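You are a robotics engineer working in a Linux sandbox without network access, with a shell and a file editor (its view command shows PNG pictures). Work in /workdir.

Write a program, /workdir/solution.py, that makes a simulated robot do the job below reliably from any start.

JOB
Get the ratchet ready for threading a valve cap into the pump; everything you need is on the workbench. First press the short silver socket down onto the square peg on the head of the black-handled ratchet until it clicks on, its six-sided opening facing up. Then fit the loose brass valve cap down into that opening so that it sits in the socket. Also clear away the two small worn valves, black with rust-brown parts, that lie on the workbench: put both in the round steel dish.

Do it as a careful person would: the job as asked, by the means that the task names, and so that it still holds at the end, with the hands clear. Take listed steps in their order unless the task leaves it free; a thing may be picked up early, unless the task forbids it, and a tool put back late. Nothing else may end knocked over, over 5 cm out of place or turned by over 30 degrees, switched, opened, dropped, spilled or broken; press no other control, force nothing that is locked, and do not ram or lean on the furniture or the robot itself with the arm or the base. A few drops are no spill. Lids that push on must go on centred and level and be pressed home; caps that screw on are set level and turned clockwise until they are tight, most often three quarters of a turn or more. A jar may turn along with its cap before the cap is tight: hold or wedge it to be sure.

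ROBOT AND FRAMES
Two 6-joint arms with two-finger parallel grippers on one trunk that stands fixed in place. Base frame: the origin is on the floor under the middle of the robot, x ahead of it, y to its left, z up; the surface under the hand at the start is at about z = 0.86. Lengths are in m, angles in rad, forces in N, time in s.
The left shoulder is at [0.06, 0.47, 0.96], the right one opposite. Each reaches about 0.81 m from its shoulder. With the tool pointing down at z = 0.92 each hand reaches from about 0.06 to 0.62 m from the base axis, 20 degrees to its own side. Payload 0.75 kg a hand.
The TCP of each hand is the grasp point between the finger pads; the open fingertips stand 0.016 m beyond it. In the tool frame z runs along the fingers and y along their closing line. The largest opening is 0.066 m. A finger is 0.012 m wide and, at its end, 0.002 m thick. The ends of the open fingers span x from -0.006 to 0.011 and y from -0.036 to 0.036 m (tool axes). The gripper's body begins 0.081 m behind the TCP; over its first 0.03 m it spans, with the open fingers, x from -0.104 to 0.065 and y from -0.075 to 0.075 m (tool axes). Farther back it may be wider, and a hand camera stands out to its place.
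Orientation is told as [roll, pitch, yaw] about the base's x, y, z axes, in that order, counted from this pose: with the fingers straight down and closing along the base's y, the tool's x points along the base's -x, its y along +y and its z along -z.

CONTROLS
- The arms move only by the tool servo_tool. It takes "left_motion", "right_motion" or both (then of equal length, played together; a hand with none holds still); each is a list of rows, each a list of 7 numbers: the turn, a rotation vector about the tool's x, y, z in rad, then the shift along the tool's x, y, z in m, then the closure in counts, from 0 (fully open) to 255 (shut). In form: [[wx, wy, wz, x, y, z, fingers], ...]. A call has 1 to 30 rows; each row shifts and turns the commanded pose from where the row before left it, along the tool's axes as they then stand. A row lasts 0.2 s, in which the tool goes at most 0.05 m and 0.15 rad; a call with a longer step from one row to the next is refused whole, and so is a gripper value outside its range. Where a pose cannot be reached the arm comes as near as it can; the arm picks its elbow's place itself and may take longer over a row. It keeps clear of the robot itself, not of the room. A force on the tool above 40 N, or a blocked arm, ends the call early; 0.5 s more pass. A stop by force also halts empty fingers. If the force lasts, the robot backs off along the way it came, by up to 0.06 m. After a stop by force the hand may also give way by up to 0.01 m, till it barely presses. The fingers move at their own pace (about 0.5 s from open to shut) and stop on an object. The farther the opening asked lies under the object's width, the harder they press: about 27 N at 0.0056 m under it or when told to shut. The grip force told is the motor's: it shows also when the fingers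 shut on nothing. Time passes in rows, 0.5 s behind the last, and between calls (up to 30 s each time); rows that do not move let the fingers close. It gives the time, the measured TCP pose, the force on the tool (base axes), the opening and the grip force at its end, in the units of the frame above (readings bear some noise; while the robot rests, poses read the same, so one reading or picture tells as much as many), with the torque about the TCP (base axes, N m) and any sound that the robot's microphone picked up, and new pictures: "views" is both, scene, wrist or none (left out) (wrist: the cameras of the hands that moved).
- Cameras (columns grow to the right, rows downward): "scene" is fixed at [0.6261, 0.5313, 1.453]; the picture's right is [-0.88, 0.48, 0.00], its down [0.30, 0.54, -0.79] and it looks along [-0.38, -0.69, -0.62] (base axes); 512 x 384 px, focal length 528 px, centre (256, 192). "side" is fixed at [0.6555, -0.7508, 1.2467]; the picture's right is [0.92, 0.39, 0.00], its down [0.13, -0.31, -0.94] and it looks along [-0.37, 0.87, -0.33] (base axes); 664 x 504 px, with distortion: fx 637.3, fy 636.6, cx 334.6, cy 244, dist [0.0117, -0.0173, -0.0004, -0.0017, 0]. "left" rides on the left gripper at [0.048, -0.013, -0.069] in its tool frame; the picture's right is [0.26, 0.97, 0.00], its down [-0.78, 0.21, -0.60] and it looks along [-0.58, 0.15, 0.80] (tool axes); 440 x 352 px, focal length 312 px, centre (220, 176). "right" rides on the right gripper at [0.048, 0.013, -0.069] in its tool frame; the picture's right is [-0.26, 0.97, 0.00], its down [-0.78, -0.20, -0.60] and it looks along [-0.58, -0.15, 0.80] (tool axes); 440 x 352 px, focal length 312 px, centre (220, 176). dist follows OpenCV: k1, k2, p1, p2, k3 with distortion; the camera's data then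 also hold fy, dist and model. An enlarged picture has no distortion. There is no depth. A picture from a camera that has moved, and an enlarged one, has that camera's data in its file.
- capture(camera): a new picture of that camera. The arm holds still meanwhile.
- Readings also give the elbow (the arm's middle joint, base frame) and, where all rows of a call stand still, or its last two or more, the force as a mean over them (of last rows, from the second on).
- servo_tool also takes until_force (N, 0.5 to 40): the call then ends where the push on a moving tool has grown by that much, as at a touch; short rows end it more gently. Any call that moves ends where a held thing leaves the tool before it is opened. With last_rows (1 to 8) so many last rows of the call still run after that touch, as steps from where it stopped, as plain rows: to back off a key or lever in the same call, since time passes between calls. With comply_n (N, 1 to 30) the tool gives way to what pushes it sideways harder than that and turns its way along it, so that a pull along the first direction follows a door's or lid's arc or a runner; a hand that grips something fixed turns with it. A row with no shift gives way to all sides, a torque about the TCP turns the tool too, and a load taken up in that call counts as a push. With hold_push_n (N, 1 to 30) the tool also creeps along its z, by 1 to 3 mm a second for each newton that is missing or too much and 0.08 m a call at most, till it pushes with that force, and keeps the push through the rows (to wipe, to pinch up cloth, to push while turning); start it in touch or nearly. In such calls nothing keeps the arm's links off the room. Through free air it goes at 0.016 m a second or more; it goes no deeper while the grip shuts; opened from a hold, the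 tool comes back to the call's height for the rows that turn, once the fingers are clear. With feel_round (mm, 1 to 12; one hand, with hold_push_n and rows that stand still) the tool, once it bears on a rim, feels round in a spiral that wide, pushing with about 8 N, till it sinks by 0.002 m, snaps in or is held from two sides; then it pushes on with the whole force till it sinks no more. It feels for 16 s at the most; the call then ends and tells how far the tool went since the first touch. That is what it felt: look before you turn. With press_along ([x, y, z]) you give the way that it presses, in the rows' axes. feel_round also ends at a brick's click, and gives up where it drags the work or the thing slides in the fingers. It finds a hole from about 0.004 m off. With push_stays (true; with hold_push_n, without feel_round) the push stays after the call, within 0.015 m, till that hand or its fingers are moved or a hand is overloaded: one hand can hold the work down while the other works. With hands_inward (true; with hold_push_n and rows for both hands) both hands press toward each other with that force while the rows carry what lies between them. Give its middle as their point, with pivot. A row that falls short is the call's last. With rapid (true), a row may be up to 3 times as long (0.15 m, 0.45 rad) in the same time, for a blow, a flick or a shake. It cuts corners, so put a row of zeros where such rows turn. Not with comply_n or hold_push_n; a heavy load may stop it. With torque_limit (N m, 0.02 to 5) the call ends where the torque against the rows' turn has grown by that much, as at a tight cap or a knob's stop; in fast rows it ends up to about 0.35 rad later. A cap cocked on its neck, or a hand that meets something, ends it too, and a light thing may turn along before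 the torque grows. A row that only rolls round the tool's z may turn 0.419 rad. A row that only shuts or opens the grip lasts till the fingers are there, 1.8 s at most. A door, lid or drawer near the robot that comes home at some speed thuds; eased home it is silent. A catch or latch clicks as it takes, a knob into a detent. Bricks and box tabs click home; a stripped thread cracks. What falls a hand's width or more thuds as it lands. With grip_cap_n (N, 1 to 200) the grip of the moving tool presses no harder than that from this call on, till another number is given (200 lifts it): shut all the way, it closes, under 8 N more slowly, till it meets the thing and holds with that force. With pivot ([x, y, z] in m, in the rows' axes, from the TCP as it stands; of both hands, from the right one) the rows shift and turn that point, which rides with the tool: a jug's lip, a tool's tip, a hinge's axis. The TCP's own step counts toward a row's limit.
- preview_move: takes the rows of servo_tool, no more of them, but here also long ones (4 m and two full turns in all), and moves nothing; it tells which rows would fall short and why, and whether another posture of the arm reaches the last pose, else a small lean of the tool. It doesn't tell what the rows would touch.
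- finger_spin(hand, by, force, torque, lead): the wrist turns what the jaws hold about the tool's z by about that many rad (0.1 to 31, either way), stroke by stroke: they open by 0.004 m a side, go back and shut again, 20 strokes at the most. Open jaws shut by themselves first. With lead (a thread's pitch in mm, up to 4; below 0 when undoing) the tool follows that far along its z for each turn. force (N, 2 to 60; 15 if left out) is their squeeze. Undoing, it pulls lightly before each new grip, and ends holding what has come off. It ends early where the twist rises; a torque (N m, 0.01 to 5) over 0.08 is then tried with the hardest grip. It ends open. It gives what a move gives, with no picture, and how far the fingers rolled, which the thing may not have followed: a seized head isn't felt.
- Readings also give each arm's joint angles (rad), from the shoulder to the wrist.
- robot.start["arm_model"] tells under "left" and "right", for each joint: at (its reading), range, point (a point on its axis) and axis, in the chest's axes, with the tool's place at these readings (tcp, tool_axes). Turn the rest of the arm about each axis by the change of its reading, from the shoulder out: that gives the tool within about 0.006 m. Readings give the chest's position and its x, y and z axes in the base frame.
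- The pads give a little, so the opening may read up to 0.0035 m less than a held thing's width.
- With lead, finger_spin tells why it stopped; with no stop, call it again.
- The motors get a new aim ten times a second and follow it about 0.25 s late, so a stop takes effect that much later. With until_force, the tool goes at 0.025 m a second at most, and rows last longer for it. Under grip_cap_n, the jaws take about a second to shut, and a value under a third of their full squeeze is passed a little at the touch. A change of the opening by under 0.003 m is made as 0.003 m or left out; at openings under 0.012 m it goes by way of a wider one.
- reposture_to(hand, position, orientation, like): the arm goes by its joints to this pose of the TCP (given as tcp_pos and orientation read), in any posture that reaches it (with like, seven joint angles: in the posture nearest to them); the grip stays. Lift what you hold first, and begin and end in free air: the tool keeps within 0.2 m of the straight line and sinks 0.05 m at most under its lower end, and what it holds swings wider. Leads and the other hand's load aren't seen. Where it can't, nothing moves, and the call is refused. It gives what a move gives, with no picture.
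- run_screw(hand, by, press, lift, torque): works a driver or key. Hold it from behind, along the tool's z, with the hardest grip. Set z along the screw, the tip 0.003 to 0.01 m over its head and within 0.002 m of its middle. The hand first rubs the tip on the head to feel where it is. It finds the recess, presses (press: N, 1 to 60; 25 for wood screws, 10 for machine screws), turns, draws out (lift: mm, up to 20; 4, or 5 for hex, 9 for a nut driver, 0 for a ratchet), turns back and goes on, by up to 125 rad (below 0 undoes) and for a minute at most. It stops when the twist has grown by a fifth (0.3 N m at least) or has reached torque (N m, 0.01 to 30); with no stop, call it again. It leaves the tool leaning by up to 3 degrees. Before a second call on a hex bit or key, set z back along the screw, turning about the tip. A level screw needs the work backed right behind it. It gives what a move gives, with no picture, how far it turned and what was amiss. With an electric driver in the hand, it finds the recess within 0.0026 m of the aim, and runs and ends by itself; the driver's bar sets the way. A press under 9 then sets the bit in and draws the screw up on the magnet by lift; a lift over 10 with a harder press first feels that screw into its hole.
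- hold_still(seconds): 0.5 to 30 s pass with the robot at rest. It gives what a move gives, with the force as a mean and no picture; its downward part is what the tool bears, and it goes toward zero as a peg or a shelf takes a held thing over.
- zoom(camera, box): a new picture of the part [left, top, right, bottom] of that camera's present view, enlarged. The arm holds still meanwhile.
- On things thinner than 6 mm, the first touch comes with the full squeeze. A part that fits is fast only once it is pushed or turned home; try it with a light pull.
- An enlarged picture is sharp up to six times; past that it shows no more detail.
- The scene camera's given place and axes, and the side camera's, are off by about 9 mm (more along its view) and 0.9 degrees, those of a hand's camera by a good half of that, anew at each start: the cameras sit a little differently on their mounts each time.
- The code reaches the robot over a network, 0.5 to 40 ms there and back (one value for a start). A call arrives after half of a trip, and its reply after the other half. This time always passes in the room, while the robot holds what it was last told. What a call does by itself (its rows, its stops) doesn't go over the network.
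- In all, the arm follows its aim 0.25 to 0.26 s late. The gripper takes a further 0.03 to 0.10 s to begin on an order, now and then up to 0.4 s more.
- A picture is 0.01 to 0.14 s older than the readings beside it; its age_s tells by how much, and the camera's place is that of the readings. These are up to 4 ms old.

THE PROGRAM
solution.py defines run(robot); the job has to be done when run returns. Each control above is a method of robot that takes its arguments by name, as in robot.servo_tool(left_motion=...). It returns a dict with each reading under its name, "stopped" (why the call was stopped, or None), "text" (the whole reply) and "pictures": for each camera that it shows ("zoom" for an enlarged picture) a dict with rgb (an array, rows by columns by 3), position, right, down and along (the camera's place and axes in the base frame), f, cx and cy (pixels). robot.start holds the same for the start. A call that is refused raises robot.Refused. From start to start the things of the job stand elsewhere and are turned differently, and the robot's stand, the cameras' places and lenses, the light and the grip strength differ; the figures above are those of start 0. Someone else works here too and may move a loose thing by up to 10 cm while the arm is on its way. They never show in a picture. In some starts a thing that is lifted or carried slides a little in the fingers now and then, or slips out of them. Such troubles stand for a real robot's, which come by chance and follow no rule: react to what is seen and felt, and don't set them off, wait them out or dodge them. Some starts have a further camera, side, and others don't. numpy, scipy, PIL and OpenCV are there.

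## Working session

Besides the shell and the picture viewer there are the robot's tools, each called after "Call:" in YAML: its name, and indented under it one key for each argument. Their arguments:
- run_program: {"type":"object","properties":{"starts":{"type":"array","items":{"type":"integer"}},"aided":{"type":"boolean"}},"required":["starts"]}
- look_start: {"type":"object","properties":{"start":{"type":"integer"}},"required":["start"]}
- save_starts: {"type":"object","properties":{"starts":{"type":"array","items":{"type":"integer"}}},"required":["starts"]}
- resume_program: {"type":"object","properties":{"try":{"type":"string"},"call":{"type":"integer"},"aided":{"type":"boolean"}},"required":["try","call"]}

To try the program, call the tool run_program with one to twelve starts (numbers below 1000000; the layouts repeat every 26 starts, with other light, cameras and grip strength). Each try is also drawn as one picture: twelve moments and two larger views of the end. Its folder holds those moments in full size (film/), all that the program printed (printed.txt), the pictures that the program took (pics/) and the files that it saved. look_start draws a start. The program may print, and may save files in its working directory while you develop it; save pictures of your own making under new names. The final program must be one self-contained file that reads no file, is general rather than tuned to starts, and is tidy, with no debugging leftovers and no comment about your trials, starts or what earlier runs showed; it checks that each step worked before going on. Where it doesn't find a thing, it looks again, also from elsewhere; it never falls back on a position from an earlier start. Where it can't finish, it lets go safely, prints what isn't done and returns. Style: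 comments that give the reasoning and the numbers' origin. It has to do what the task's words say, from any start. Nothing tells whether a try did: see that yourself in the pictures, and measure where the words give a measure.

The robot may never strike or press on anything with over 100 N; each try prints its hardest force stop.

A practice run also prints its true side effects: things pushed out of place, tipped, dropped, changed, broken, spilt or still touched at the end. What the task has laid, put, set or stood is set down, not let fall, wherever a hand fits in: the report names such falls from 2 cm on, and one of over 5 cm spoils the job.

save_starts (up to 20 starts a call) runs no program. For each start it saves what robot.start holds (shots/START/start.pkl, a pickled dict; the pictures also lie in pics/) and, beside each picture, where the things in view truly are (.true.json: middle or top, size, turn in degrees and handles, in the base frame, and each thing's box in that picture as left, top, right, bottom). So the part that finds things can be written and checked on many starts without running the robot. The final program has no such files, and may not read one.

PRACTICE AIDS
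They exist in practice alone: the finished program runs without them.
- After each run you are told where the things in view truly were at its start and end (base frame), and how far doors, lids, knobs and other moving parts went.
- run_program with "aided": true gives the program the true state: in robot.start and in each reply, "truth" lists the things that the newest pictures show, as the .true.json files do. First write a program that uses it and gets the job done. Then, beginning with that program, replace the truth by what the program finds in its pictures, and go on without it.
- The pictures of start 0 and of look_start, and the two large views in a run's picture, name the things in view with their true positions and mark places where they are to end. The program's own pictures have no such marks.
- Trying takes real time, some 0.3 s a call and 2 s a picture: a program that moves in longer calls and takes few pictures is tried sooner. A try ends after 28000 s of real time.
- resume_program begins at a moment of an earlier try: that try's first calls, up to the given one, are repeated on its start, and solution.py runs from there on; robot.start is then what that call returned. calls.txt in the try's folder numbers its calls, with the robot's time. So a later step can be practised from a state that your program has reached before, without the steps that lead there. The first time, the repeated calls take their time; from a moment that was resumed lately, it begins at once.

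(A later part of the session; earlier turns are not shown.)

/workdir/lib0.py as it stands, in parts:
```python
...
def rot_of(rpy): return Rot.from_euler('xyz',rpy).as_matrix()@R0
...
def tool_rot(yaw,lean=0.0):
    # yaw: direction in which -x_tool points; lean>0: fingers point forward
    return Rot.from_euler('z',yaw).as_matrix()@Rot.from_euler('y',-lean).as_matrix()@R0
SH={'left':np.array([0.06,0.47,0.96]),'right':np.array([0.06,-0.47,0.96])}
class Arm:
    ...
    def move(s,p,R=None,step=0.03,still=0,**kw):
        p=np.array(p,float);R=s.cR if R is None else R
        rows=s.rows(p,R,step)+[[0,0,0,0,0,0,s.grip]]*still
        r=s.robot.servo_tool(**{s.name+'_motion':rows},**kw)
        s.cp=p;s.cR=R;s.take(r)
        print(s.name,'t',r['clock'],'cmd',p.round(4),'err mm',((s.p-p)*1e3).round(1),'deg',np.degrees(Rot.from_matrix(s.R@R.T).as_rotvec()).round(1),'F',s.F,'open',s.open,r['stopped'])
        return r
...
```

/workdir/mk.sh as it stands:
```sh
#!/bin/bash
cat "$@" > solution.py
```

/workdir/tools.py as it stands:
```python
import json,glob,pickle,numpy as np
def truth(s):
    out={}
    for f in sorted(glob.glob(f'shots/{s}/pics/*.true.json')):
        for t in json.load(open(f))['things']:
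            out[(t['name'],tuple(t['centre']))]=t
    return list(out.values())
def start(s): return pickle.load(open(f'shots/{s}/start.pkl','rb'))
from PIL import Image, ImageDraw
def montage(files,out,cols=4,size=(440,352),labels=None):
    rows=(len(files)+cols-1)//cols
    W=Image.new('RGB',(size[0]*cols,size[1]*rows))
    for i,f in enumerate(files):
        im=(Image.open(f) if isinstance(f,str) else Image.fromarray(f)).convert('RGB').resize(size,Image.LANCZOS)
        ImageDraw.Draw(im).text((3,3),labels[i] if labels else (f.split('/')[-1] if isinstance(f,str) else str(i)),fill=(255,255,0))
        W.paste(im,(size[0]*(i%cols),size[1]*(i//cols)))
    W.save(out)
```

```bash
cd /workdir; head -32 runs/006_start18/printed.txt | cut -c1-150; python3 -c "
from tools import *
montage([f for f in sorted(glob.glob('runs/006_start18/pics/*.png')) if '000_' not in f][:6],'m.png',cols=3,size=(560,440))"
```

```text
right t 3.0 cmd [ 0.2  -0.42  1.09] err mm [ 1.5  1.3 -2.1] deg [ 0.9 -0.1  0.1] F [7.4 3.3 6.3] open 0.0659 None
yaw [-35.6594396 -49.       ]
left t 5.3 cmd [0.46  0.183 0.936] err mm [-2.4  0.9  1.2] deg [-0.1  0.3  0.3] F [-17.   11.7  -2.1] open 0.0659 None
left t 6.3 cmd [0.4619 0.1823 0.935 ] err mm [-2.3  0.2  1.1] deg [-0.2  0.2  0.3] F [-17.7  12.1  -2.9] open 0.0659 None
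left t 7.2 cmd [0.4622 0.1827 0.935 ] err mm [-1.9  0.4  1.5] deg [-0.2  0.2  0.3] F [-10.    7.3  -1. ] open 0.0659 None
left t 8.2 cmd [0.462  0.1826 0.9346] err mm [-1.5  0.5  1.9] deg [-0.3  0.1  0.3] F [-9.1  5.2 -0.2] open 0.0659 None
left t 9.1 cmd [0.4616 0.1825 0.9342] err mm [-0.8  0.4  2.3] deg [-0.4  0.1  0.3] F [-9.2  5.5  1.3] open 0.0659 None
left t 10.1 cmd [0.461  0.1826 0.9338] err mm [0.1 0.  2.5] deg [-0.3 -0.   0.3] F [-3.9  4.4  2.2] open 0.0659 None
left t 11.0 cmd [0.4601 0.1829 0.9335] err mm [ 1.4 -0.7  2.4] deg [-0.5 -0.1  0.3] F [ 7.9 -4.6  6.2] open 0.0659 None
  settled 5 [ 1.5 -0.8 -0.1]
([0.46, 0.183, 0.876], -49.0, 0, None)
left t 12.0 cmd [0.4601 0.1829 0.9235] err mm [ 1.6 -0.5  6.6] deg [-0.7 -0.4  0.3] F [ 5.  -4.   6.6] open 0.0659 None
left t 12.9 cmd [0.4587 0.1834 0.9202] err mm [ 1.8 -0.4  5. ] deg [-0.5 -0.3  0.3] F [ 6.5 -4.1  6.8] open 0.0659 None
left t 13.9 cmd [0.4583 0.1834 0.9209] err mm [ 2.  -0.4  4. ] deg [-0.5 -0.2  0.3] F [ 4.6 -3.4  6.1] open 0.0659 None
left t 14.8 cmd [0.4581 0.1834 0.9218] err mm [ 1.4 -0.6  2.7] deg [-0.5 -0.2  0.3] F [ 7.6 -4.8  4.8] open 0.0659 None
left t 15.8 cmd [0.4585 0.1836 0.923 ] err mm [ 0.9 -0.8  1.3] deg [-0.5 -0.2  0.3] F [ 1.5 -0.2  1.9] open 0.0659 None
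left t 16.7 cmd [0.459  0.1837 0.9243] err mm [ 0.1 -0.7 -0.2] deg [-0.5 -0.1  0.3] F [-2.7  1.6 -0.6] open 0.0659 None
left t 17.7 cmd [0.4597 0.1837 0.9258] err mm [-1.  -0.2 -1.4] deg [-0.3  0.1  0.3] F [-10.    6.8  -3.2] open 0.0659 None
  settled 5 [-1.3  0.5 -1.6]
left t 18.8 cmd [0.4597 0.1837 0.8898] err mm [ 0.6 -1.1  7.3] deg [-0.8 -0.5  0.3] F [ 4.5 -3.4  6.3] open 0.0659 None
left t 19.8 cmd [0.4594 0.184  0.8842] err mm [ 0.5 -1.3  6. ] deg [-0.7 -0.4  0.3] F [ 3.7 -3.4  6.7] open 0.0659 None
  settled 1 [-0.1 -0.3  0.2]
  fingers 0 0.0279 25.2 None
([0.458, 0.182, 0.877], -51.0, 4, None)
left t 22.3 cmd [0.4594 0.184  0.9402] err mm [ -2.9   1.5 -19.7] deg [1.  1.8 0. ] F [-1.3  1.  -9.7] open 0.0279 None
left t 24.0 cmd [0.4622 0.182  0.9606] err mm [ -2.2   0.9 -18.6] deg [1.  1.8 0. ] F [ 4.1 -2.5  1.7] open 0.0 stopped in row 2 (left hand): the held
left t 25.0 cmd [0.4622 0.1821 0.9638] err mm [ -2.2   0.8 -21.8] deg [1.  1.8 0. ] F [-4.3  2.5 -3.5] open 0.0 None
left t 26.1 cmd [0.4622 0.1822 0.967 ] err mm [ -3.7   1.6 -24.2] deg [1.2 2.1 0. ] F [-11.9   8.1  -7. ] open 0.0 None
left t 27.1 cmd [0.4634 0.1816 0.9695] err mm [ -3.1   1.2 -21.7] deg [1.1 1.8 0. ] F [-13.4   9.7  -7. ] open 0.0 None
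left t 28.0 cmd [0.4632 0.1817 0.9681] err mm [ -2.7   1.  -20.1] deg [1.1 1.8 0. ] F [-5.8  5.  -2.1] open 0.0 None
left t 28.9 cmd [0.4628 0.182  0.9665] err mm [ -2.2   0.6 -18.5] deg [1.  1.8 0. ] F [ 5.8 -3.8  3. ] open 0.0 None
  settled 5 [ 0.6 -0.4  2. ]
```

View /workdir/m.png

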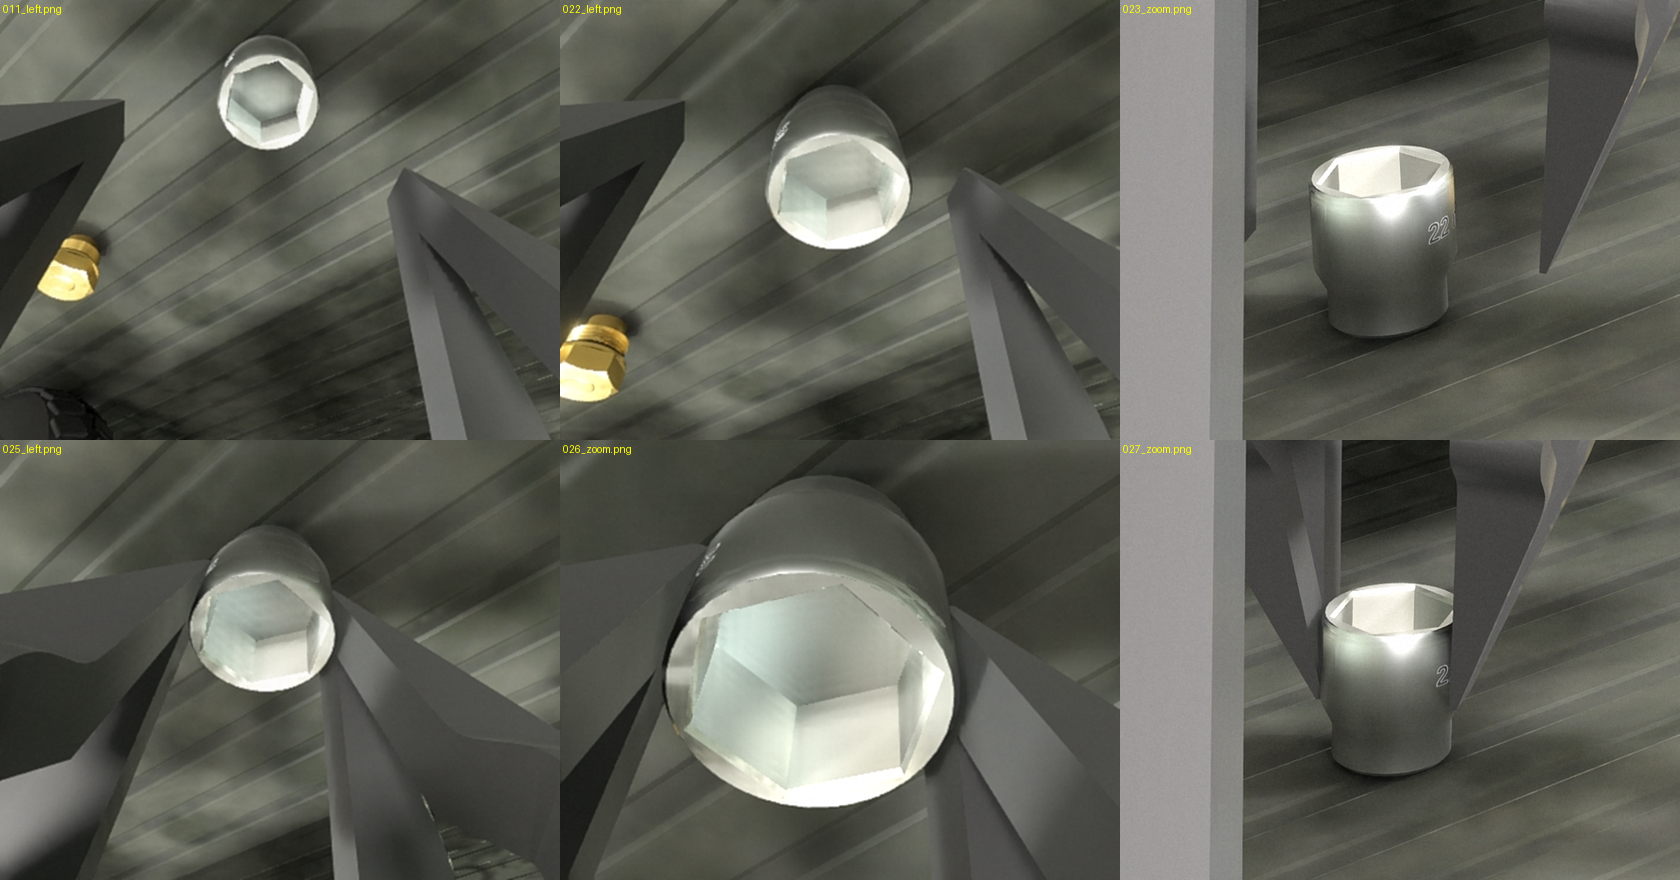

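```bash
cd /workdir; cat > kin0.py <<'E'
class Kin:
    def __init__(s,start,name):
        m=start['arm_model'][name];use=[0,1,3,4,5,6]
        c=np.array(start['chest position']);A=np.array(start['chest axes']).T
        s.at=np.array(m['at'])[use];s.pt=np.array(m['point'])[use]@A.T+c
        s.ax=np.array(m['axis'])[use]@A.T;s.ax/=np.linalg.norm(s.ax,axis=1)[:,None]
        s.rng=np.array(m['range'])[use]
        s.tcp=A@m['tcp']+c;s.Rt=Rot.from_matrix(A@np.array(m['tool_axes']).T).as_matrix()
    def fk(s,q):
        R=np.eye(3);t=np.zeros(3);ax=[];pt=[]
        for i in range(6):
            ax.append(R@s.ax[i]);pt.append(R@s.pt[i]+t)
            Ri=Rot.from_rotvec(s.ax[i]*(q[i]-s.at[i])).as_matrix()
            t=R@(s.pt[i]-Ri@s.pt[i])+t;R=R@Ri
        p=R@s.tcp+t;ax=np.array(ax)
        return p,R@s.Rt,np.vstack([np.cross(ax,p-np.array(pt)).T,ax.T])
    def ik(s,p,R,q):
        q=np.array(q,float)
        for k in range(30):
            p1,R1,J=s.fk(q);e=np.r_[p-p1,Rot.from_matrix(R@R1.T).as_rotvec()]
            if np.abs(e).max()<1e-6:break
            dq=np.linalg.solve(J.T@J+1e-6*np.eye(6),J.T@e);q+=dq*min(1,0.3/np.abs(dq).max())
        return q
E
cat > e3.py <<'E'
def run(robot):
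    L=Arm(robot,'left');Rr=Arm(robot,'right');K=Kin(robot.start,'left')
    Rr.move([0.2,-0.42,1.09])
    log=[]
    for P,lean in (([0.40,0.10,0.96],0.0),([0.33,0.25,0.96],0.3)):
        rad=np.arctan2(*(P-SH['left'])[1::-1])
        L.move(P,tool_rot(rad,lean),still=2)
        qm=np.array(L.r['left_joint angles'])[[0,1,3,4,5,6]]
        print(K.fk(qm)[0]-L.p)
        q0=K.ik(L.cp,L.cR,qm)
        for j,st in enumerate([0.002,0.008,0.004,0.004,0.004,0.004]):
            q=q0.copy()
            for d in [1]*6+[-1]*12+[1]*6:
                q[j]+=d*st;p,R,J=K.fk(q);L.move(p,R)
                log.append((j,q.copy(),K.ik(L.p,L.R,q),L.F,L.r['left_ft_torque'],J))
    pickle.dump(log,open('log.pkl','wb'))
    print('\n'*2000)
E
./mk.sh lib0.py kin0.py e3.py
```

```text
(no output)
```

Call:
run_program:
  starts: [18]
  aided: true

```text
start 18: the program ran to its end; ended at 226 s after 291 calls; force stops 0; side effects: none; picture: runs/007_start18/film.png
truly, at the start (base frame, m): ratchet wrench drive middle [0.31, 0.042, 0.887], turned to -0.0 degrees (shut 0.0, open 360.0); brass valve cap middle [0.472, 0.064, 0.873], turned 81.0 degrees; wrench socket middle [0.46, 0.183, 0.876], turned -49.0 degrees; worn valve middle [0.419, 0.04, 0.869], turned -172.0 degrees; steel parts dish middle [0.365, -0.173, 0.881], turned 127.0 degrees; worn valve middle [0.361, -0.005, 0.869], turned -57.0 degrees; ratchet wrench middle [0.31, 0.153, 0.874], turned -90.0 degrees; ratchet wrench reversing dial middle [0.31, 0.042, 0.863], turned to -0.0 degrees (shut 0.0, open 40.0); coupler sleeve middle [0.568, 0.218, 1.209], slid to -0.0 (shut 0.0, open 0.005); wheel middle [0.543, -0.084, 0.962], turned to -0.0 degrees (shut 0.0, open 360.0); off button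 middle [0.566, -0.112, 1.194], slid to -0.0 (shut 0.0, open 0.004); on button middle [0.566, -0.112, 1.214], slid to -0.0 (shut 0.0, open 0.004); relief valve middle [0.63, 0.061, 1.144], turned 0.0 degrees; brass blanking plug middle [0.635, 0.083, 1.208], turned 0.0 degrees; pressure knob middle [0.639, 0.218, 1.279], turned to 0.0 degrees (shut 0.0, open 330.0); flat screwdriver middle [0.502, 0.467, 0.87], turned 1.0 degrees
truly, at the end (base frame, m): ratchet wrench drive middle [0.31, 0.042, 0.887], turned to -0.0 degrees (shut 0.0, open 360.0); brass valve cap middle [0.472, 0.064, 0.873], turned 81.0 degrees; wrench socket middle [0.46, 0.183, 0.876], turned -49.0 degrees; worn valve middle [0.419, 0.04, 0.869], turned -172.0 degrees; steel parts dish middle [0.365, -0.173, 0.881], turned 127.0 degrees; worn valve middle [0.361, -0.005, 0.869], turned -57.0 degrees; ratchet wrench middle [0.31, 0.153, 0.874], turned -90.0 degrees; ratchet wrench reversing dial middle [0.31, 0.042, 0.863], turned to -0.0 degrees (shut 0.0, open 40.0); flat screwdriver middle [0.502, 0.467, 0.87], turned 1.0 degrees; coupler sleeve middle [0.568, 0.218, 1.209], slid to -0.0 (shut 0.0, open 0.005); wheel middle [0.543, -0.084, 0.962], turned to -0.0 degrees (shut 0.0, open 360.0); relief valve middle [0.63, 0.061, 1.144], turned 0.0 degrees; torque wrench middle [0.575, 0.55, 0.874], turned -3.0 degrees; brass blanking plug middle [0.635, 0.083, 1.208], turned 0.0 degrees; pressure knob middle [0.639, 0.218, 1.279], turned to 0.0 degrees (shut 0.0, open 330.0)
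truly, parts that move: ratchet wrench drive turns from 0 (shut) to 360 (open) degrees: -0 at the start, -0 to -0 on the way, -0 at the end; ratchet wrench reversing dial turns from 0 (shut) to 40 (open) degrees: -0 at the start, -0 to -0 on the way, -0 at the end; coupler sleeve slides from 0 (shut) to 5 (open) mm: -0 at the start, -0 to -0 on the way, -0 at the end; wheel turns from 0 (shut) to 360 (open) degrees: -0 at the start, -0 to -0 on the way, -0 at the end; off button slides from 0 (shut) to 4 (open) mm: -0 at the start, -0 to -0 on the way, -0 at the end; on button slides from 0 (shut) to 4 (open) mm: -0 at the start, -0 to -0 on the way, -0 at the end; pressure knob turns from 0 (shut) to 330 (open) degrees: 0 at the start, 0 to 0 on the way, 0 at the end
 -0.   0.2] F [ 2.9 -0.6  2.1] open 0.0659 None
left t 223.7 cmd [0.33 0.25 0.96] err mm [-0.1 -0.4  0.1] deg [-0.2 -0.1 -0. ] F [ 2.7 -0.8  2. ] open 0.0659 None
left t 224.4 cmd [0.33 0.25 0.96] err mm [ 0.1 -0.1  0.2] deg [-0.2 -0.1  0.2] F [2.  0.1 1.8] open 0.0659 None
left t 225.2 cmd [0.33 0.25 0.96] err mm [0.1 0.1 0.2] deg [-0.1 -0.2  0. ] F [1.7 0.5 1.2] open 0.0659 None
left t 225.9 cmd [0.33 0.25 0.96] err mm [ 0.  -0.1  0.1] deg [-0.1 -0.2 -0.2] F [ 0.9  1.1 -0.3] open 0.0659 None
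```

```bash
cd /workdir; python3 -c "import matplotlib" ; cat > an2.py <<'E'
import pickle,numpy as np
np.set_printoptions(linewidth=200,suppress=True,precision=1)
log=pickle.load(open('runs/007_start18/log.pkl','rb'))
for b in range(12):
    L=log[b*24:b*24+24];j=L[0][0]
    e=np.array([l[2]-l[1] for l in L])*1e3
    tau=np.array([l[5].T@np.r_[l[3],l[4]] for l in L])
    print(j,'err',e[:,j]);print('  tau*10',tau[:,j]*10,'other spread',np.ptp(e,axis=0))
E
python3 an2.py
```

```text
0 err [-3.6 -5.  -4.8 -1.4 -3.7 -1.3  0.7  2.7  1.9  1.3  3.6  4.2  2.4  3.2  4.   3.2  4.   3.8  1.5 -0.7 -1.9 -1.5 -1.5  0.4]
  tau*10 [-3.  -2.3 -1.9  0.8 -4.6 -0.1  2.1  4.1 -0.2  2.6  0.5  2.5  4.1  3.  -0.4  5.2  3.6  0.2 -2.1 -1.5 -2.1 -0.7  1.  -0.5] other spread [ 9.2  5.7 10.3  6.   6.8  6.5]
1 err [-4.7 -8.1 -8.6 -6.1 -2.1 -9.8 -0.8  6.8 15.8 22.7 31.5 36.8 36.8 37.8 39.6 37.5 31.6 31.7 22.1 14.9  7.2 -1.1 -9.  -6.4]
  tau*10 [  7.9  -7.3 -14.6   1.1  26.6 -21.7  24.9  16.1   9.1   4.8   0.2   5.2  13.6  17.   24.3  16.7  -9.8  -7.3  -4.9   7.3 -13.9 -25.7 -16.7  -8.4] other spread [ 2.  49.4  8.   3.1 11.3  3. ]
2 err [ -4.7  -8.5 -14.7  -5.6  -9.9 -12.1  -7.4  -6.5  -2.5   0.2   5.4  -0.1   4.6   1.    5.   -3.8  -0.6  -2.3  -6.2  -6.7  -7.1 -10.3  -1.1  -7.4]
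  tau*10 [-32.3  -5.5 -16.2   8.9 -31.9  -2.2  11.6   4.5  36.5  52.   62.1  67.9  50.9  57.2  51.6  66.2  57.3  39.7 -12.6 -41.9  35.3 -14.2 -41.2  30.2] other spread [ 2.4  8.6 20.1  5.  13.4  4.7]
3 err [-1.  -3.  -3.  -6.   1.1 -2.9  1.1  3.1  7.1  1.   5.   9.   4.   8.  -0.   4.   5.9  1.9 -1.1 -5.1 -5.1 -6.1  1.  -2. ]
  tau*10 [-1.5 -2.1 -2.3 -3.3 -1.8 -2.7 -0.6 -0.3  2.3  1.1  2.9  2.2  3.2  1.3  0.6  0.4  2.4  0.7 -2.3 -1.4 -2.1 -0.4 -0.9 -2.1] other spread [ 1.9  4.1  6.1 15.1  6.1  3.1]
4 err [ 1.3 -2.3  3.2 -1.   1.1 -3.2  1.6  5.1  3.6  7.3 12.  -0.1  4.4  9.1  3.7  7.7  6.2  7.5  3.5 -0.4  3.  -1.  -6.7  0.5]
  tau*10 [ -3.8 -19.5   4.8 -10.5   5.2  -8.5 -10.3  10.9 -13.2   8.2  30.9 -11.9  32.3  27.1   3.9  17.1   2.9   4.2   3.7  -7.   17.9  -4.6  -9.6  10.3] other spread [ 1.1  2.1  9.4  4.  18.7  1.3]
5 err [ -5.4  -6.6  -2.1  -6.1  -6.  -10.2  -6.   -2.1   1.7   2.7   6.7   1.8   5.7   0.7   2.4   6.2   1.8   5.7   1.6  -2.5   2.   -0.8  -1.4  -5.4]
  tau*10 [-0.1 -0.2  0.2 -0.3 -0.5 -0.3 -0.5 -0.1 -0.5  0.6 -0.   0.2 -0.   0.4  0.4  0.3  0.6 -0.2  0.2 -0.2  0.1 -0.4  0.  -0.4] other spread [ 2.7  3.1  5.8  5.9  8.1 16.9]
0 err [ 1.3 -0.8  0.4 -1.1  0.8  1.5  3.5  6.4  7.9  4.1  1.8 -1.3  0.5 -0.2  0.6  2.6  3.2 -0.  -2.3 -4.4 -4.9 -5.2 -2.  -3.8]
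  tau*10 [ 3.9 -4.3 -3.7 -2.8 -4.8 -6.2 -1.6  4.   2.9  6.   5.2  3.2  7.   3.   0.5  4.6  1.4  6.3  0.1 -2.7 -3.6 -7.3 -0.7 -4.1] other spread [13.1  5.8  4.  10.   5.2 16.1]
1 err [  4.2  -4.4 -12.3 -14.1 -10.1 -10.7  -2.3   6.4  14.6  15.8  14.3  14.4  17.2  17.3  18.9  17.6  19.6  17.6   9.6   1.4  -6.1 -12.2 -13.4  -7.7]
  tau*10 [ -8.7  -2.7 -18.3 -11.7  -2.   -3.9  -4.    7.6   8.9  12.2  14.   11.4  12.5  15.6  19.4   9.9  18.1  12.6  11.3   7.8  -7.   -6.5   3.5   2.2] other spread [ 6.1 33.7  3.8  7.1  9.6 12.5]
2 err [-3.8 -2.  -6.  -6.  -8.4 -5.3 -1.   2.8  6.5  7.5  6.   7.3  9.5  9.2 10.3  6.6  9.   6.4  1.2 -1.6 -5.8 -6.8 -8.2 -8.4]
  tau*10 [ -1.4 -35.  -23.4 -29.4 -24.1 -16.8  -4.2  30.7  34.9  47.2  31.8  49.7  40.   48.8  47.7  48.3  35.4  52.1  21.1  -4.9 -22.6 -30.2 -27.9 -29.4] other spread [ 2.4  2.6 18.8  2.5  8.7  4.4]
3 err [ 0.2  4.   2.2  1.1 -2.9  0.8  5.9  9.1  4.9  8.9  5.1  8.3  4.1  5.   2.1  6.6  6.9  3.8 -0.2  4.7  0.6 -3.4  0.   3.2]
  tau*10 [-0.2  0.8 -2.1 -0.6 -1.9  0.1  0.8  0.4 -0.3  0.9 -0.6  1.2 -2.2  0.8  0.6  1.3  0.2 -0.5 -1.3  0.8 -2.2 -1.4 -1.7  1.4] other spread [ 2.8  2.3  5.8 12.5  6.5  9.4]
4 err [ -3.5  -8.2  -3.4  -7.8  -4.3  -8.7  -3.8   2.6   6.2   1.2   5.2   0.4   4.8   8.8  -0.    4.    6.3   2.2  -4.3  -8.6 -10.4  -4.4  -8.7  -3.1]
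  tau*10 [ -1.  -12.1  -5.7  -3.1  -4.3  -4.2  -1.   -1.2   5.4  -0.6   5.6  -1.1   5.9  16.    7.4   8.7  14.9   4.6  -4.3  -2.8 -11.    3.9  -2.9   7.4] other spread [ 2.2  2.5  2.8  2.5 19.2 10.5]
5 err [-2.9 -6.6 -6.4  2.5 -1.8 -5.8 -1.8  1.9 -1.9  0.9 -2.7  1.8 -4.2  0.1 -5.6 -1.4  2.6 -1.4 -5.4  3.1 -0.9  2.   0.5 -2.6]
  tau*10 [ 0.1 -0.3 -1.   0.7  0.5  0.3  0.2  0.3 -0.4 -0.  -0.8 -0.4 -0.5 -0.4 -0.  -0.4 -0.2 -0.7 -0.7  0.2  0.3  0.3  0.3  0.3] other spread [1.9 1.4 5.7 8.7 5.6 9.7]Traceback (most recent call last):
  File "<string>", line 1, in <module>
    import matplotlib
ModuleNotFoundError: No module named 'matplotlib'
```

```bash
cd /workdir; grep -m1 "held" runs/006_start18/printed.txt; cat > arm1.py <<'E'
class Arm2:
    def __init__(s,robot,name):
        s.robot=robot;s.name=name;s.grip=0;s.K=Kin(robot.start,name);s.verbose=False
        s.q=s.K.at.copy();s.take(robot.start);s.cq=s.q.copy();s.cp,s.cR=s.p.copy(),s.R.copy()
        s.w=np.array([5,24,10,5,6,5])*1e-3
        s.lo=-s.w/2;s.hi=s.w/2;s.side=np.zeros(6);s.calls=0
    def take(s,r):
        s.r=r;n=s.name
        s.p=np.array(r[n+'_tcp_pos']);s.R=rot_of(r[n+'_orientation'])
        s.F=np.array(r[n+'_contact_force']);s.open=r[n+'_opening']
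        s.q=s.K.ik(s.p,s.R,np.array(r[n+'_joint angles'])[[0,1,3,4,5,6]])
    def send(s,p,R,step=0.03,still=0,**kw):
        rv=Rot.from_matrix(s.cR.T@R).as_rotvec()
        n=int(max(1,np.ceil(np.linalg.norm(p-s.cp)/step),np.ceil(np.linalg.norm(rv)/0.12)))
        rows=[];Rk=s.cR.copy()
        for k in range(n):
            rows.append([*map(float,rv/n),*map(float,Rk.T@(p-s.cp)/n),s.grip]);Rk=Rk@Rot.from_rotvec(rv/n).as_matrix()
        rows+=[[0,0,0,0,0,0,s.grip]]*still
        q0=s.q;o0=s.cq-s.q
        r=s.robot.servo_tool(**{s.name+'_motion':rows},**kw);s.take(r);s.calls+=1
        if r['stopped'] or kw:
            s.cq=s.q+o0;s.cp,s.cR,_=s.K.fk(s.cq)
            print('   stop:',r['stopped'])
            return r
        s.cp,s.cR=p,R;s.cq=s.K.ik(p,R,s.q)
        o=s.cq-s.q;dq=s.q-q0
        for j in range(6):
            if dq[j]>0.001: s.hi[j]=o[j];s.lo[j]=o[j]-s.w[j];s.side[j]=1
            elif dq[j]<-0.001: s.lo[j]=o[j];s.hi[j]=o[j]+s.w[j];s.side[j]=-1
            s.hi[j]=max(s.hi[j],o[j]);s.lo[j]=min(s.lo[j],o[j])
        if s.verbose:print('     dq',(dq*1e3).round(1),'o',(o*1e3).round(1))
        return r
    def step(s,p,R,step=0.03,**kw):
        qt=s.K.ik(p,R,s.q);e=qt-s.q;o=s.cq-s.q
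        thr=np.array([.5,.5,.7,3,3,3])*1e-3
        o=np.where(e>thr,s.hi,np.where(e<-thr,s.lo,o))
        cp,cR,_=s.K.fk(qt+o)
        return s.send(cp,cR,step,**kw)
    def settle(s,p,R=None,tol=0.0005,n=10,step=0.03):
        p=np.array(p,float);R=s.Rg if R is None else R;s.Rg=R;es=[]
        for k in range(n):
            r=s.step(p,R,step,still=1);es.append(round(np.linalg.norm(s.p-p)*1e3,1))
            if np.linalg.norm(s.p-p)<tol or r['stopped']:break
        print('  settle',p.round(3),es,np.degrees(Rot.from_matrix(s.R@R.T).as_rotvec()).round(1))
        return r
    def fingers(s,w,**kw):
        s.grip=float(np.clip(255*(1-w/0.066),0,255))
        r=s.robot.servo_tool(**{s.name+'_motion':[[0,0,0,0,0,0,s.grip]]},**kw);s.take(r)
        print('  fingers',w,s.open,r[s.name+'_grip_force'],r['stopped']);return r
E
cat > e4.py <<'E'
def run(robot):
    L=Arm2(robot,'left');Rr=Arm2(robot,'right')
    Rr.settle([0.2,-0.42,1.09],Rr.R)
    rng=np.random.default_rng(0)
    for P,lean in (([0.40,0.10,0.96],0.0),([0.33,0.25,0.96],0.3),([0.33,-0.02,0.96],0.3)):
        P=np.array(P);rad=np.arctan2(*(P-SH['left'])[1::-1])
        L.settle(P,tool_rot(rad,lean))
        for k in range(8):
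            L.settle(P+rng.normal(0,0.003,3))
        L.settle(P+[0,0,0.03]);L.settle(P+[0,0,-0.02])
E
./mk.sh lib0.py kin0.py arm1.py e4.py
```

```text
left t 24.0 cmd [0.4622 0.182  0.9606] err mm [ -2.2   0.9 -18.6] deg [1.  1.8 0. ] F [ 4.1 -2.5  1.7] open 0.0 stopped in row 2 (left hand): the held thing left the tool; the commanded pose is now the measured one
```

Call:
run_program:
  starts: [18]
  aided: true

```text
start 18: the program ran to its end; ended at 302 s after 309 calls; force stops 0; side effects: none; picture: runs/008_start18/film.png
truly, at the start (base frame, m): ratchet wrench drive middle [0.31, 0.042, 0.887], turned to -0.0 degrees (shut 0.0, open 360.0); brass valve cap middle [0.472, 0.064, 0.873], turned 81.0 degrees; wrench socket middle [0.46, 0.183, 0.876], turned -49.0 degrees; worn valve middle [0.419, 0.04, 0.869], turned -172.0 degrees; steel parts dish middle [0.365, -0.173, 0.881], turned 127.0 degrees; worn valve middle [0.361, -0.005, 0.869], turned -57.0 degrees; ratchet wrench middle [0.31, 0.153, 0.874], turned -90.0 degrees; ratchet wrench reversing dial middle [0.31, 0.042, 0.863], turned to -0.0 degrees (shut 0.0, open 40.0); coupler sleeve middle [0.568, 0.218, 1.209], slid to -0.0 (shut 0.0, open 0.005); wheel middle [0.543, -0.084, 0.962], turned to -0.0 degrees (shut 0.0, open 360.0); off button middle [0.566, -0.112, 1.194], slid to -0.0 (shut 0.0, open 0.004); on button middle [0.566, -0.112, 1.214], slid to -0.0 (shut 0.0, open 0.004); relief valve middle [0.63, 0.061, 1.144], turned 0.0 degrees; brass blanking plug middle [0.635, 0.083, 1.208], turned 0.0 degrees; pressure knob middle [0.639, 0.218, 1.279], turned to 0.0 degrees (shut 0.0, open 330.0); flat screwdriver middle [0.502, 0.467, 0.87], turned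 1.0 degrees
truly, at the end (base frame, m): ratchet wrench drive middle [0.31, 0.042, 0.887], turned to -0.0 degrees (shut 0.0, open 360.0); brass valve cap middle [0.472, 0.064, 0.873], turned 81.0 degrees; wrench socket middle [0.46, 0.183, 0.876], turned -49.0 degrees; worn valve middle [0.419, 0.04, 0.869], turned -172.0 degrees; steel parts dish middle [0.365, -0.173, 0.881], turned 127.0 degrees; worn valve middle [0.361, -0.005, 0.869], turned -57.0 degrees; ratchet wrench reversing dial middle [0.31, 0.042, 0.863], turned to -0.0 degrees (shut 0.0, open 40.0); ratchet wrench middle [0.31, 0.153, 0.874], turned -90.0 degrees; wheel middle [0.543, -0.084, 0.962], turned to -0.0 degrees (shut 0.0, open 360.0); off button middle [0.566, -0.112, 1.194], slid to -0.0 (shut 0.0, open 0.004); on button middle [0.566, -0.112, 1.214], slid to -0.0 (shut 0.0, open 0.004); relief valve middle [0.63, 0.061, 1.144], turned 0.0 degrees; warning tag middle [0.639, -0.256, 1.099], turned to -0.0 degrees (shut 0.0, open 80.0); brass blanking plug middle [0.635, 0.083, 1.208], turned 0.0 degrees; coupler sleeve middle [0.568, 0.218, 1.209], slid to -0.0 (shut 0.0, open 0.005)
truly, parts that move: ratchet wrench drive turns from 0 (shut) to 360 (open) degrees: -0 at the start, -0 to -0 on the way, -0 at the end; ratchet wrench reversing dial turns from 0 (shut) to 40 (open) degrees: -0 at the start, -0 to -0 on the way, -0 at the end; coupler sleeve slides from 0 (shut) to 5 (open) mm: -0 at the start, -0 to -0 on the way, -0 at the end; wheel turns from 0 (shut) to 360 (open) degrees: -0 at the start, -0 to -0 on the way, -0 at the end; off button slides from 0 (shut) to 4 (open) mm: -0 at the start, -0 to -0 on the way, -0 at the end; on button slides from 0 (shut) to 4 (open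) mm: -0 at the start, -0 to -0 on the way, -0 at the end; pressure knob turns from 0 (shut) to 330 (open) degrees: 0 at the start, 0 to 0 on the way, 0 at the end; warning tag turns from 0 (shut) to 80 (open) degrees: -0 at the start, -0 to -0 on the way, -0 at the end
 np.float64(3.0), np.float64(2.3), np.float64(0.8), np.float64(2.1), np.float64(1.2), np.float64(0.6), np.float64(0.4)] [-0.2 -0.   0.2]
  settle [ 0.33 -0.02  0.96] [np.float64(2.0), np.float64(5.3), np.float64(9.0), np.float64(9.9), np.float64(12.7), np.float64(11.0), np.float64(1.4), np.float64(1.8), np.float64(2.8), np.float64(1.8)] [-0.3 -0.3  0.2]
  settle [ 0.335 -0.016  0.961] [np.float64(0.8), np.float64(2.3), np.float64(1.2), np.float64(1.9), np.float64(2.4), np.float64(0.5), np.float64(10.3), np.float64(8.6), np.float64(1.5), np.float64(1.6)] [ 0.1 -0.2 -0.1]
  settle [ 0.326 -0.02   0.962] [np.float64(1.2), np.float64(1.3), np.float64(1.4), np.float64(0.8), np.float64(1.2), np.float64(1.0), np.float64(0.8), np.float64(1.2), np.float64(3.5), np.float64(3.1)] [-0.5  0.   0.2]
  settle [ 0.326 -0.019  0.961] [np.float64(2.5), np.float64(1.2), np.float64(2.4), np.float64(2.0), np.float64(1.6), np.float64(1.0), np.float64(2.6), np.float64(8.0), np.float64(7.6), np.float64(2.1)] [-0.4 -0.1 -0.2]
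  settle [ 0.332 -0.024  0.958] [np.float64(8.0), np.float64(1.8), np.float64(3.0), np.float64(5.1), np.float64(1.8), np.float64(1.8), np.float64(1.7), np.float64(1.7), np.float64(5.2), np.float64(8.5)] [ 0.4  0.2 -0.3]
  settle [ 0.329 -0.024  0.965] [np.float64(2.4), np.float64(2.5), np.float64(3.4), np.float64(3.4), np.float64(3.6), np.float64(1.1), np.float64(0.4)] [-0.   0.  -0.2]
  settle [ 0.329 -0.019  0.959] [np.float64(6.6), np.float64(2.4), np.float64(1.3), np.float64(1.0), np.float64(2.1), np.float64(6.9), np.float64(7.2), np.float64(0.7), np.float64(2.1), np.float64(0.3)] [ 0.1 -0.1 -0.2]
  settle [ 0.335 -0.016  0.962] [np.float64(1.6), np.float64(1.8), np.float64(1.2), np.float64(1.7), np.float64(2.2), np.float64(1.1), np.float64(0.7), np.float64(1.0), np.float64(1.0), np.float64(1.0)] [-0.2  0.1  0.1]
  settle [ 0.323 -0.02   0.962] [np.float64(3.0), np.float64(1.6), np.float64(6.2), np.float64(2.9), np.float64(2.4), np.float64(3.8), np.float64(1.3), np.float64(1.4), np.float64(1.4), np.float64(1.5)] [ 0.1 -0.1  0.1]
  settle [ 0.33 -0.02  0.99] [np.float64(1.6), np.float64(2.0), np.float64(1.1), np.float64(1.1), np.float64(0.8), np.float64(4.5), np.float64(3.9), np.float64(0.8), np.float64(1.3), np.float64(2.0)] [-0.1  0.1  0.2]
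  settle [ 0.33 -0.02  0.94] [np.float64(9.5), np.float64(1.4), np.float64(2.6), np.float64(1.3), np.float64(0.5), np.float64(5.4), np.float64(4.5), np.float64(5.0), np.float64(2.1), np.float64(1.2)] [ 0.  -0.3 -0.4]
```

```bash
cd /workdir; sed 's/np.float64(\([0-9.]*\))/\1/g' runs/008_start18/printed.txt
```

```text
  settle [ 0.2  -0.42  1.09] [3.9, 2.0, 1.3, 0.6, 0.5, 0.7, 0.8, 0.8, 1.2, 1.6] [ 0.1 -0.1 -0.4]
  settle [0.4  0.1  0.96] [4.2, 1.1, 3.8, 3.0, 0.9, 0.5] [ 0.1 -0.5 -0.1]
  settle [0.4   0.1   0.962] [0.6, 2.6, 2.7, 1.0, 1.4, 2.6, 2.5, 1.6, 2.0, 4.3] [-0.  -0.4 -0.2]
  settle [0.4   0.098 0.961] [4.5, 1.6, 1.6, 1.9, 1.5, 1.7, 4.8, 5.2, 7.8, 8.0] [ 1.   0.4 -0.4]
  settle [0.404 0.103 0.958] [3.1, 2.3, 1.9, 5.7, 2.2, 2.0, 0.5, 1.5, 0.5] [-0.1 -0.1  0.2]
  settle [0.396 0.098 0.96 ] [3.4, 2.6, 2.3, 4.8, 1.7, 1.8, 0.5, 0.5, 5.6, 5.3] [ 0.6  0.7 -0.2]
  settle [0.393 0.099 0.956] [1.7, 0.8, 1.3, 1.8, 7.0, 6.7, 1.3, 0.6, 1.9, 0.2] [-0.2  0.   0.2]
  settle [0.398 0.098 0.959] [6.0, 3.2, 0.5, 2.2, 1.8, 1.7, 1.6, 1.5, 1.3, 1.0] [-0.1 -0.1  0.1]
  settle [0.401 0.103 0.96 ] [0.6, 0.8, 1.0, 3.7, 1.0, 2.8, 2.1, 7.2, 4.2, 2.9] [ 0.3  0.3 -0.1]
  settle [0.404 0.098 0.961] [3.3, 2.7, 1.3, 1.7, 2.7, 2.9, 0.5] [-0.2  0.  -0.1]
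  settle [0.4  0.1  0.99] [2.8, 1.6, 0.8, 2.1, 7.0, 4.4, 9.7, 5.9, 2.4, 1.1] [0.2 0.  0.2]
  settle [0.4  0.1  0.94] [3.2, 3.6, 3.2, 2.3, 2.1, 0.6, 2.1, 1.6, 1.1, 0.9] [-0.  -0.2  0. ]
  settle [0.33 0.25 0.96] [5.2, 2.1, 2.6, 2.0, 1.7, 3.0, 0.7, 1.9, 0.3] [-0.2 -0.   0.4]
  settle [0.333 0.25  0.958] [1.1, 0.5, 1.5, 7.2, 1.6, 1.9, 1.1, 0.4] [-0.1  0.1  0.1]
  settle [0.327 0.249 0.961] [2.6, 1.9, 1.2, 0.5, 0.6, 0.5, 0.5] [-0.2  0.   0. ]
  settle [0.327 0.249 0.96 ] [1.4, 1.1, 0.9, 2.0, 1.5, 1.9, 0.4] [ 0.  -0.  -0.6]
  settle [0.332 0.251 0.961] [2.5, 0.7, 0.7, 1.5, 1.1, 2.0, 0.8, 0.8, 0.6, 1.2] [ 0.2  0.1 -0.1]
  settle [0.328 0.25  0.962] [1.9, 1.7, 1.7, 1.0, 1.0, 0.8, 1.0, 1.5, 1.0, 0.8] [-0.3 -0.2  0.2]
  settle [0.334 0.246 0.965] [1.5, 1.9, 1.8, 8.3, 2.0, 0.9, 1.1, 0.8, 0.9, 1.0] [0.2 0.1 0.4]
  settle [0.334 0.252 0.961] [1.0, 0.6, 1.0, 0.6, 1.7, 0.7, 6.8, 1.9, 1.5, 0.8] [ 0.1 -0.1 -0.1]
  settle [0.329 0.254 0.966] [3.1, 1.7, 1.2, 0.2] [-0.2 -0.   0.2]
  settle [0.33 0.25 0.99] [3.2, 0.7, 1.0, 1.3, 0.5, 0.4] [ 0.2 -0.2 -0.3]
  settle [0.33 0.25 0.94] [2.7, 0.8, 3.0, 2.3, 0.8, 2.1, 1.2, 0.6, 0.4] [-0.2 -0.   0.2]
  settle [ 0.33 -0.02  0.96] [2.0, 5.3, 9.0, 9.9, 12.7, 11.0, 1.4, 1.8, 2.8, 1.8] [-0.3 -0.3  0.2]
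  settle [ 0.335 -0.016  0.961] [0.8, 2.3, 1.2, 1.9, 2.4, 0.5, 10.3, 8.6, 1.5, 1.6] [ 0.1 -0.2 -0.1]
  settle [ 0.326 -0.02   0.962] [1.2, 1.3, 1.4, 0.8, 1.2, 1.0, 0.8, 1.2, 3.5, 3.1] [-0.5  0.   0.2]
  settle [ 0.326 -0.019  0.961] [2.5, 1.2, 2.4, 2.0, 1.6, 1.0, 2.6, 8.0, 7.6, 2.1] [-0.4 -0.1 -0.2]
  settle [ 0.332 -0.024  0.958] [8.0, 1.8, 3.0, 5.1, 1.8, 1.8, 1.7, 1.7, 5.2, 8.5] [ 0.4  0.2 -0.3]
  settle [ 0.329 -0.024  0.965] [2.4, 2.5, 3.4, 3.4, 3.6, 1.1, 0.4] [-0.   0.  -0.2]
  settle [ 0.329 -0.019  0.959] [6.6, 2.4, 1.3, 1.0, 2.1, 6.9, 7.2, 0.7, 2.1, 0.3] [ 0.1 -0.1 -0.2]
  settle [ 0.335 -0.016  0.962] [1.6, 1.8, 1.2, 1.7, 2.2, 1.1, 0.7, 1.0, 1.0, 1.0] [-0.2  0.1  0.1]
  settle [ 0.323 -0.02   0.962] [3.0, 1.6, 6.2, 2.9, 2.4, 3.8, 1.3, 1.4, 1.4, 1.5] [ 0.1 -0.1  0.1]
  settle [ 0.33 -0.02  0.99] [1.6, 2.0, 1.1, 1.1, 0.8, 4.5, 3.9, 0.8, 1.3, 2.0] [-0.1  0.1  0.2]
  settle [ 0.33 -0.02  0.94] [9.5, 1.4, 2.6, 1.3, 0.5, 5.4, 4.5, 5.0, 2.1, 1.2] [ 0.  -0.3 -0.4]
```

```bash
cd /workdir; cat >> lib0.py <<'E'
import builtins
_LOG=open('log.txt','w')
def print(*a,**k): builtins.print(*a,**k,file=_LOG,flush=True)
np.set_printoptions(legacy='1.25',suppress=True,linewidth=200)
E
cat > e5.py <<'E'
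def run(robot):
    L=Arm2(robot,'left');Rr=Arm2(robot,'right')
    Rr.send(np.array([0.2,-0.42,1.09]),Rr.R)
    P=np.array([0.33,0.02,0.96]);rad=np.arctan2(*(P-SH['left'])[1::-1]);R=tool_rot(rad,0.15)
    er=np.array([np.cos(rad),np.sin(rad),0]);et=np.array([-er[1],er[0],0]);ez=np.array([0,0,1.])
    B=np.array([er,et,ez])
    L.send(P+0.04*ez,R,still=2)
    for name,back,st in (('up',0.04*ez,0.01),('up+side',0.04*ez+0.008*et,0.01),('up+side slow',0.04*ez+0.008*et,0.003),('up+side+in',0.04*ez+0.008*et+0.012*er,0.01)):
        print(name)
        for k in range(7):
            T=P+max(0,k-2)*0.0005*(er+et)
            L.send(T+back,R,still=1);a=B@(L.p-T-back)
            L.send(T,R,step=st,still=1);b=B@(L.p-T);o=L.cq-L.q
            L.send(T,R,still=3);c=B@(L.p-T)
            print((a*1e3).round(1),(b*1e3).round(1),(c*1e3).round(1),(o*1e3).round(1),L.F)
E
./mk.sh lib0.py kin0.py arm1.py e5.py
```

```text
(no output)
```

Call:
run_program:
  starts: [18]

```text
start 18: the program ran to its end; ended at 137 s after 86 calls; force stops 0; side effects: none; picture: runs/009_start18/film.png
truly, at the start (base frame, m): ratchet wrench drive middle [0.31, 0.042, 0.887], turned to -0.0 degrees (shut 0.0, open 360.0); brass valve cap middle [0.472, 0.064, 0.873], turned 81.0 degrees; wrench socket middle [0.46, 0.183, 0.876], turned -49.0 degrees; worn valve middle [0.419, 0.04, 0.869], turned -172.0 degrees; steel parts dish middle [0.365, -0.173, 0.881], turned 127.0 degrees; worn valve middle [0.361, -0.005, 0.869], turned -57.0 degrees; ratchet wrench middle [0.31, 0.153, 0.874], turned -90.0 degrees; ratchet wrench reversing dial middle [0.31, 0.042, 0.863], turned to -0.0 degrees (shut 0.0, open 40.0); coupler sleeve middle [0.568, 0.218, 1.209], slid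 to -0.0 (shut 0.0, open 0.005); wheel middle [0.543, -0.084, 0.962], turned to -0.0 degrees (shut 0.0, open 360.0); off button middle [0.566, -0.112, 1.194], slid to -0.0 (shut 0.0, open 0.004); on button middle [0.566, -0.112, 1.214], slid to -0.0 (shut 0.0, open 0.004); relief valve middle [0.63, 0.061, 1.144], turned 0.0 degrees; brass blanking plug middle [0.635, 0.083, 1.208], turned 0.0 degrees; pressure knob middle [0.639, 0.218, 1.279], turned to 0.0 degrees (shut 0.0, open 330.0); flat screwdriver middle [0.502, 0.467, 0.87], turned 1.0 degrees
truly, at the end (base frame, m): ratchet wrench drive middle [0.31, 0.042, 0.887], turned to -0.0 degrees (shut 0.0, open 360.0); brass valve cap middle [0.472, 0.064, 0.873], turned 81.0 degrees; wrench socket middle [0.46, 0.183, 0.876], turned -49.0 degrees; worn valve middle [0.419, 0.04, 0.869], turned -172.0 degrees; steel parts dish middle [0.365, -0.173, 0.881], turned 127.0 degrees; worn valve middle [0.361, -0.005, 0.869], turned -57.0 degrees; ratchet wrench reversing dial middle [0.31, 0.042, 0.863], turned to -0.0 degrees (shut 0.0, open 40.0); ratchet wrench middle [0.31, 0.153, 0.874], turned -90.0 degrees; wheel middle [0.543, -0.084, 0.962], turned to -0.0 degrees (shut 0.0, open 360.0); relief valve middle [0.63, 0.061, 1.144], turned 0.0 degrees; off button middle [0.566, -0.112, 1.194], slid to -0.0 (shut 0.0, open 0.004); on button middle [0.566, -0.112, 1.214], slid to -0.0 (shut 0.0, open 0.004); brass blanking plug middle [0.635, 0.083, 1.208], turned 0.0 degrees; coupler sleeve middle [0.568, 0.218, 1.209], slid to -0.0 (shut 0.0, open 0.005); warning tag middle [0.639, -0.256, 1.099], turned to -0.0 degrees (shut 0.0, open 80.0)
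truly, parts that move: ratchet wrench drive turns from 0 (shut) to 360 (open) degrees: -0 at the start, -0 to -0 on the way, -0 at the end; ratchet wrench reversing dial turns from 0 (shut) to 40 (open) degrees: -0 at the start, -0 to -0 on the way, -0 at the end; coupler sleeve slides from 0 (shut) to 5 (open) mm: -0 at the start, -0 to -0 on the way, -0 at the end; wheel turns from 0 (shut) to 360 (open) degrees: -0 at the start, -0 to -0 on the way, -0 at the end; off button slides from 0 (shut) to 4 (open) mm: -0 at the start, -0 to -0 on the way, -0 at the end; on button slides from 0 (shut) to 4 (open) mm: -0 at the start, -0 to -0 on the way, -0 at the end; pressure knob turns from 0 (shut) to 330 (open) degrees: 0 at the start, 0 to 0 on the way, 0 at the end; warning tag turns from 0 (shut) to 80 (open) degrees: -0 at the start, -0 to -0 on the way, -0 at the end
```

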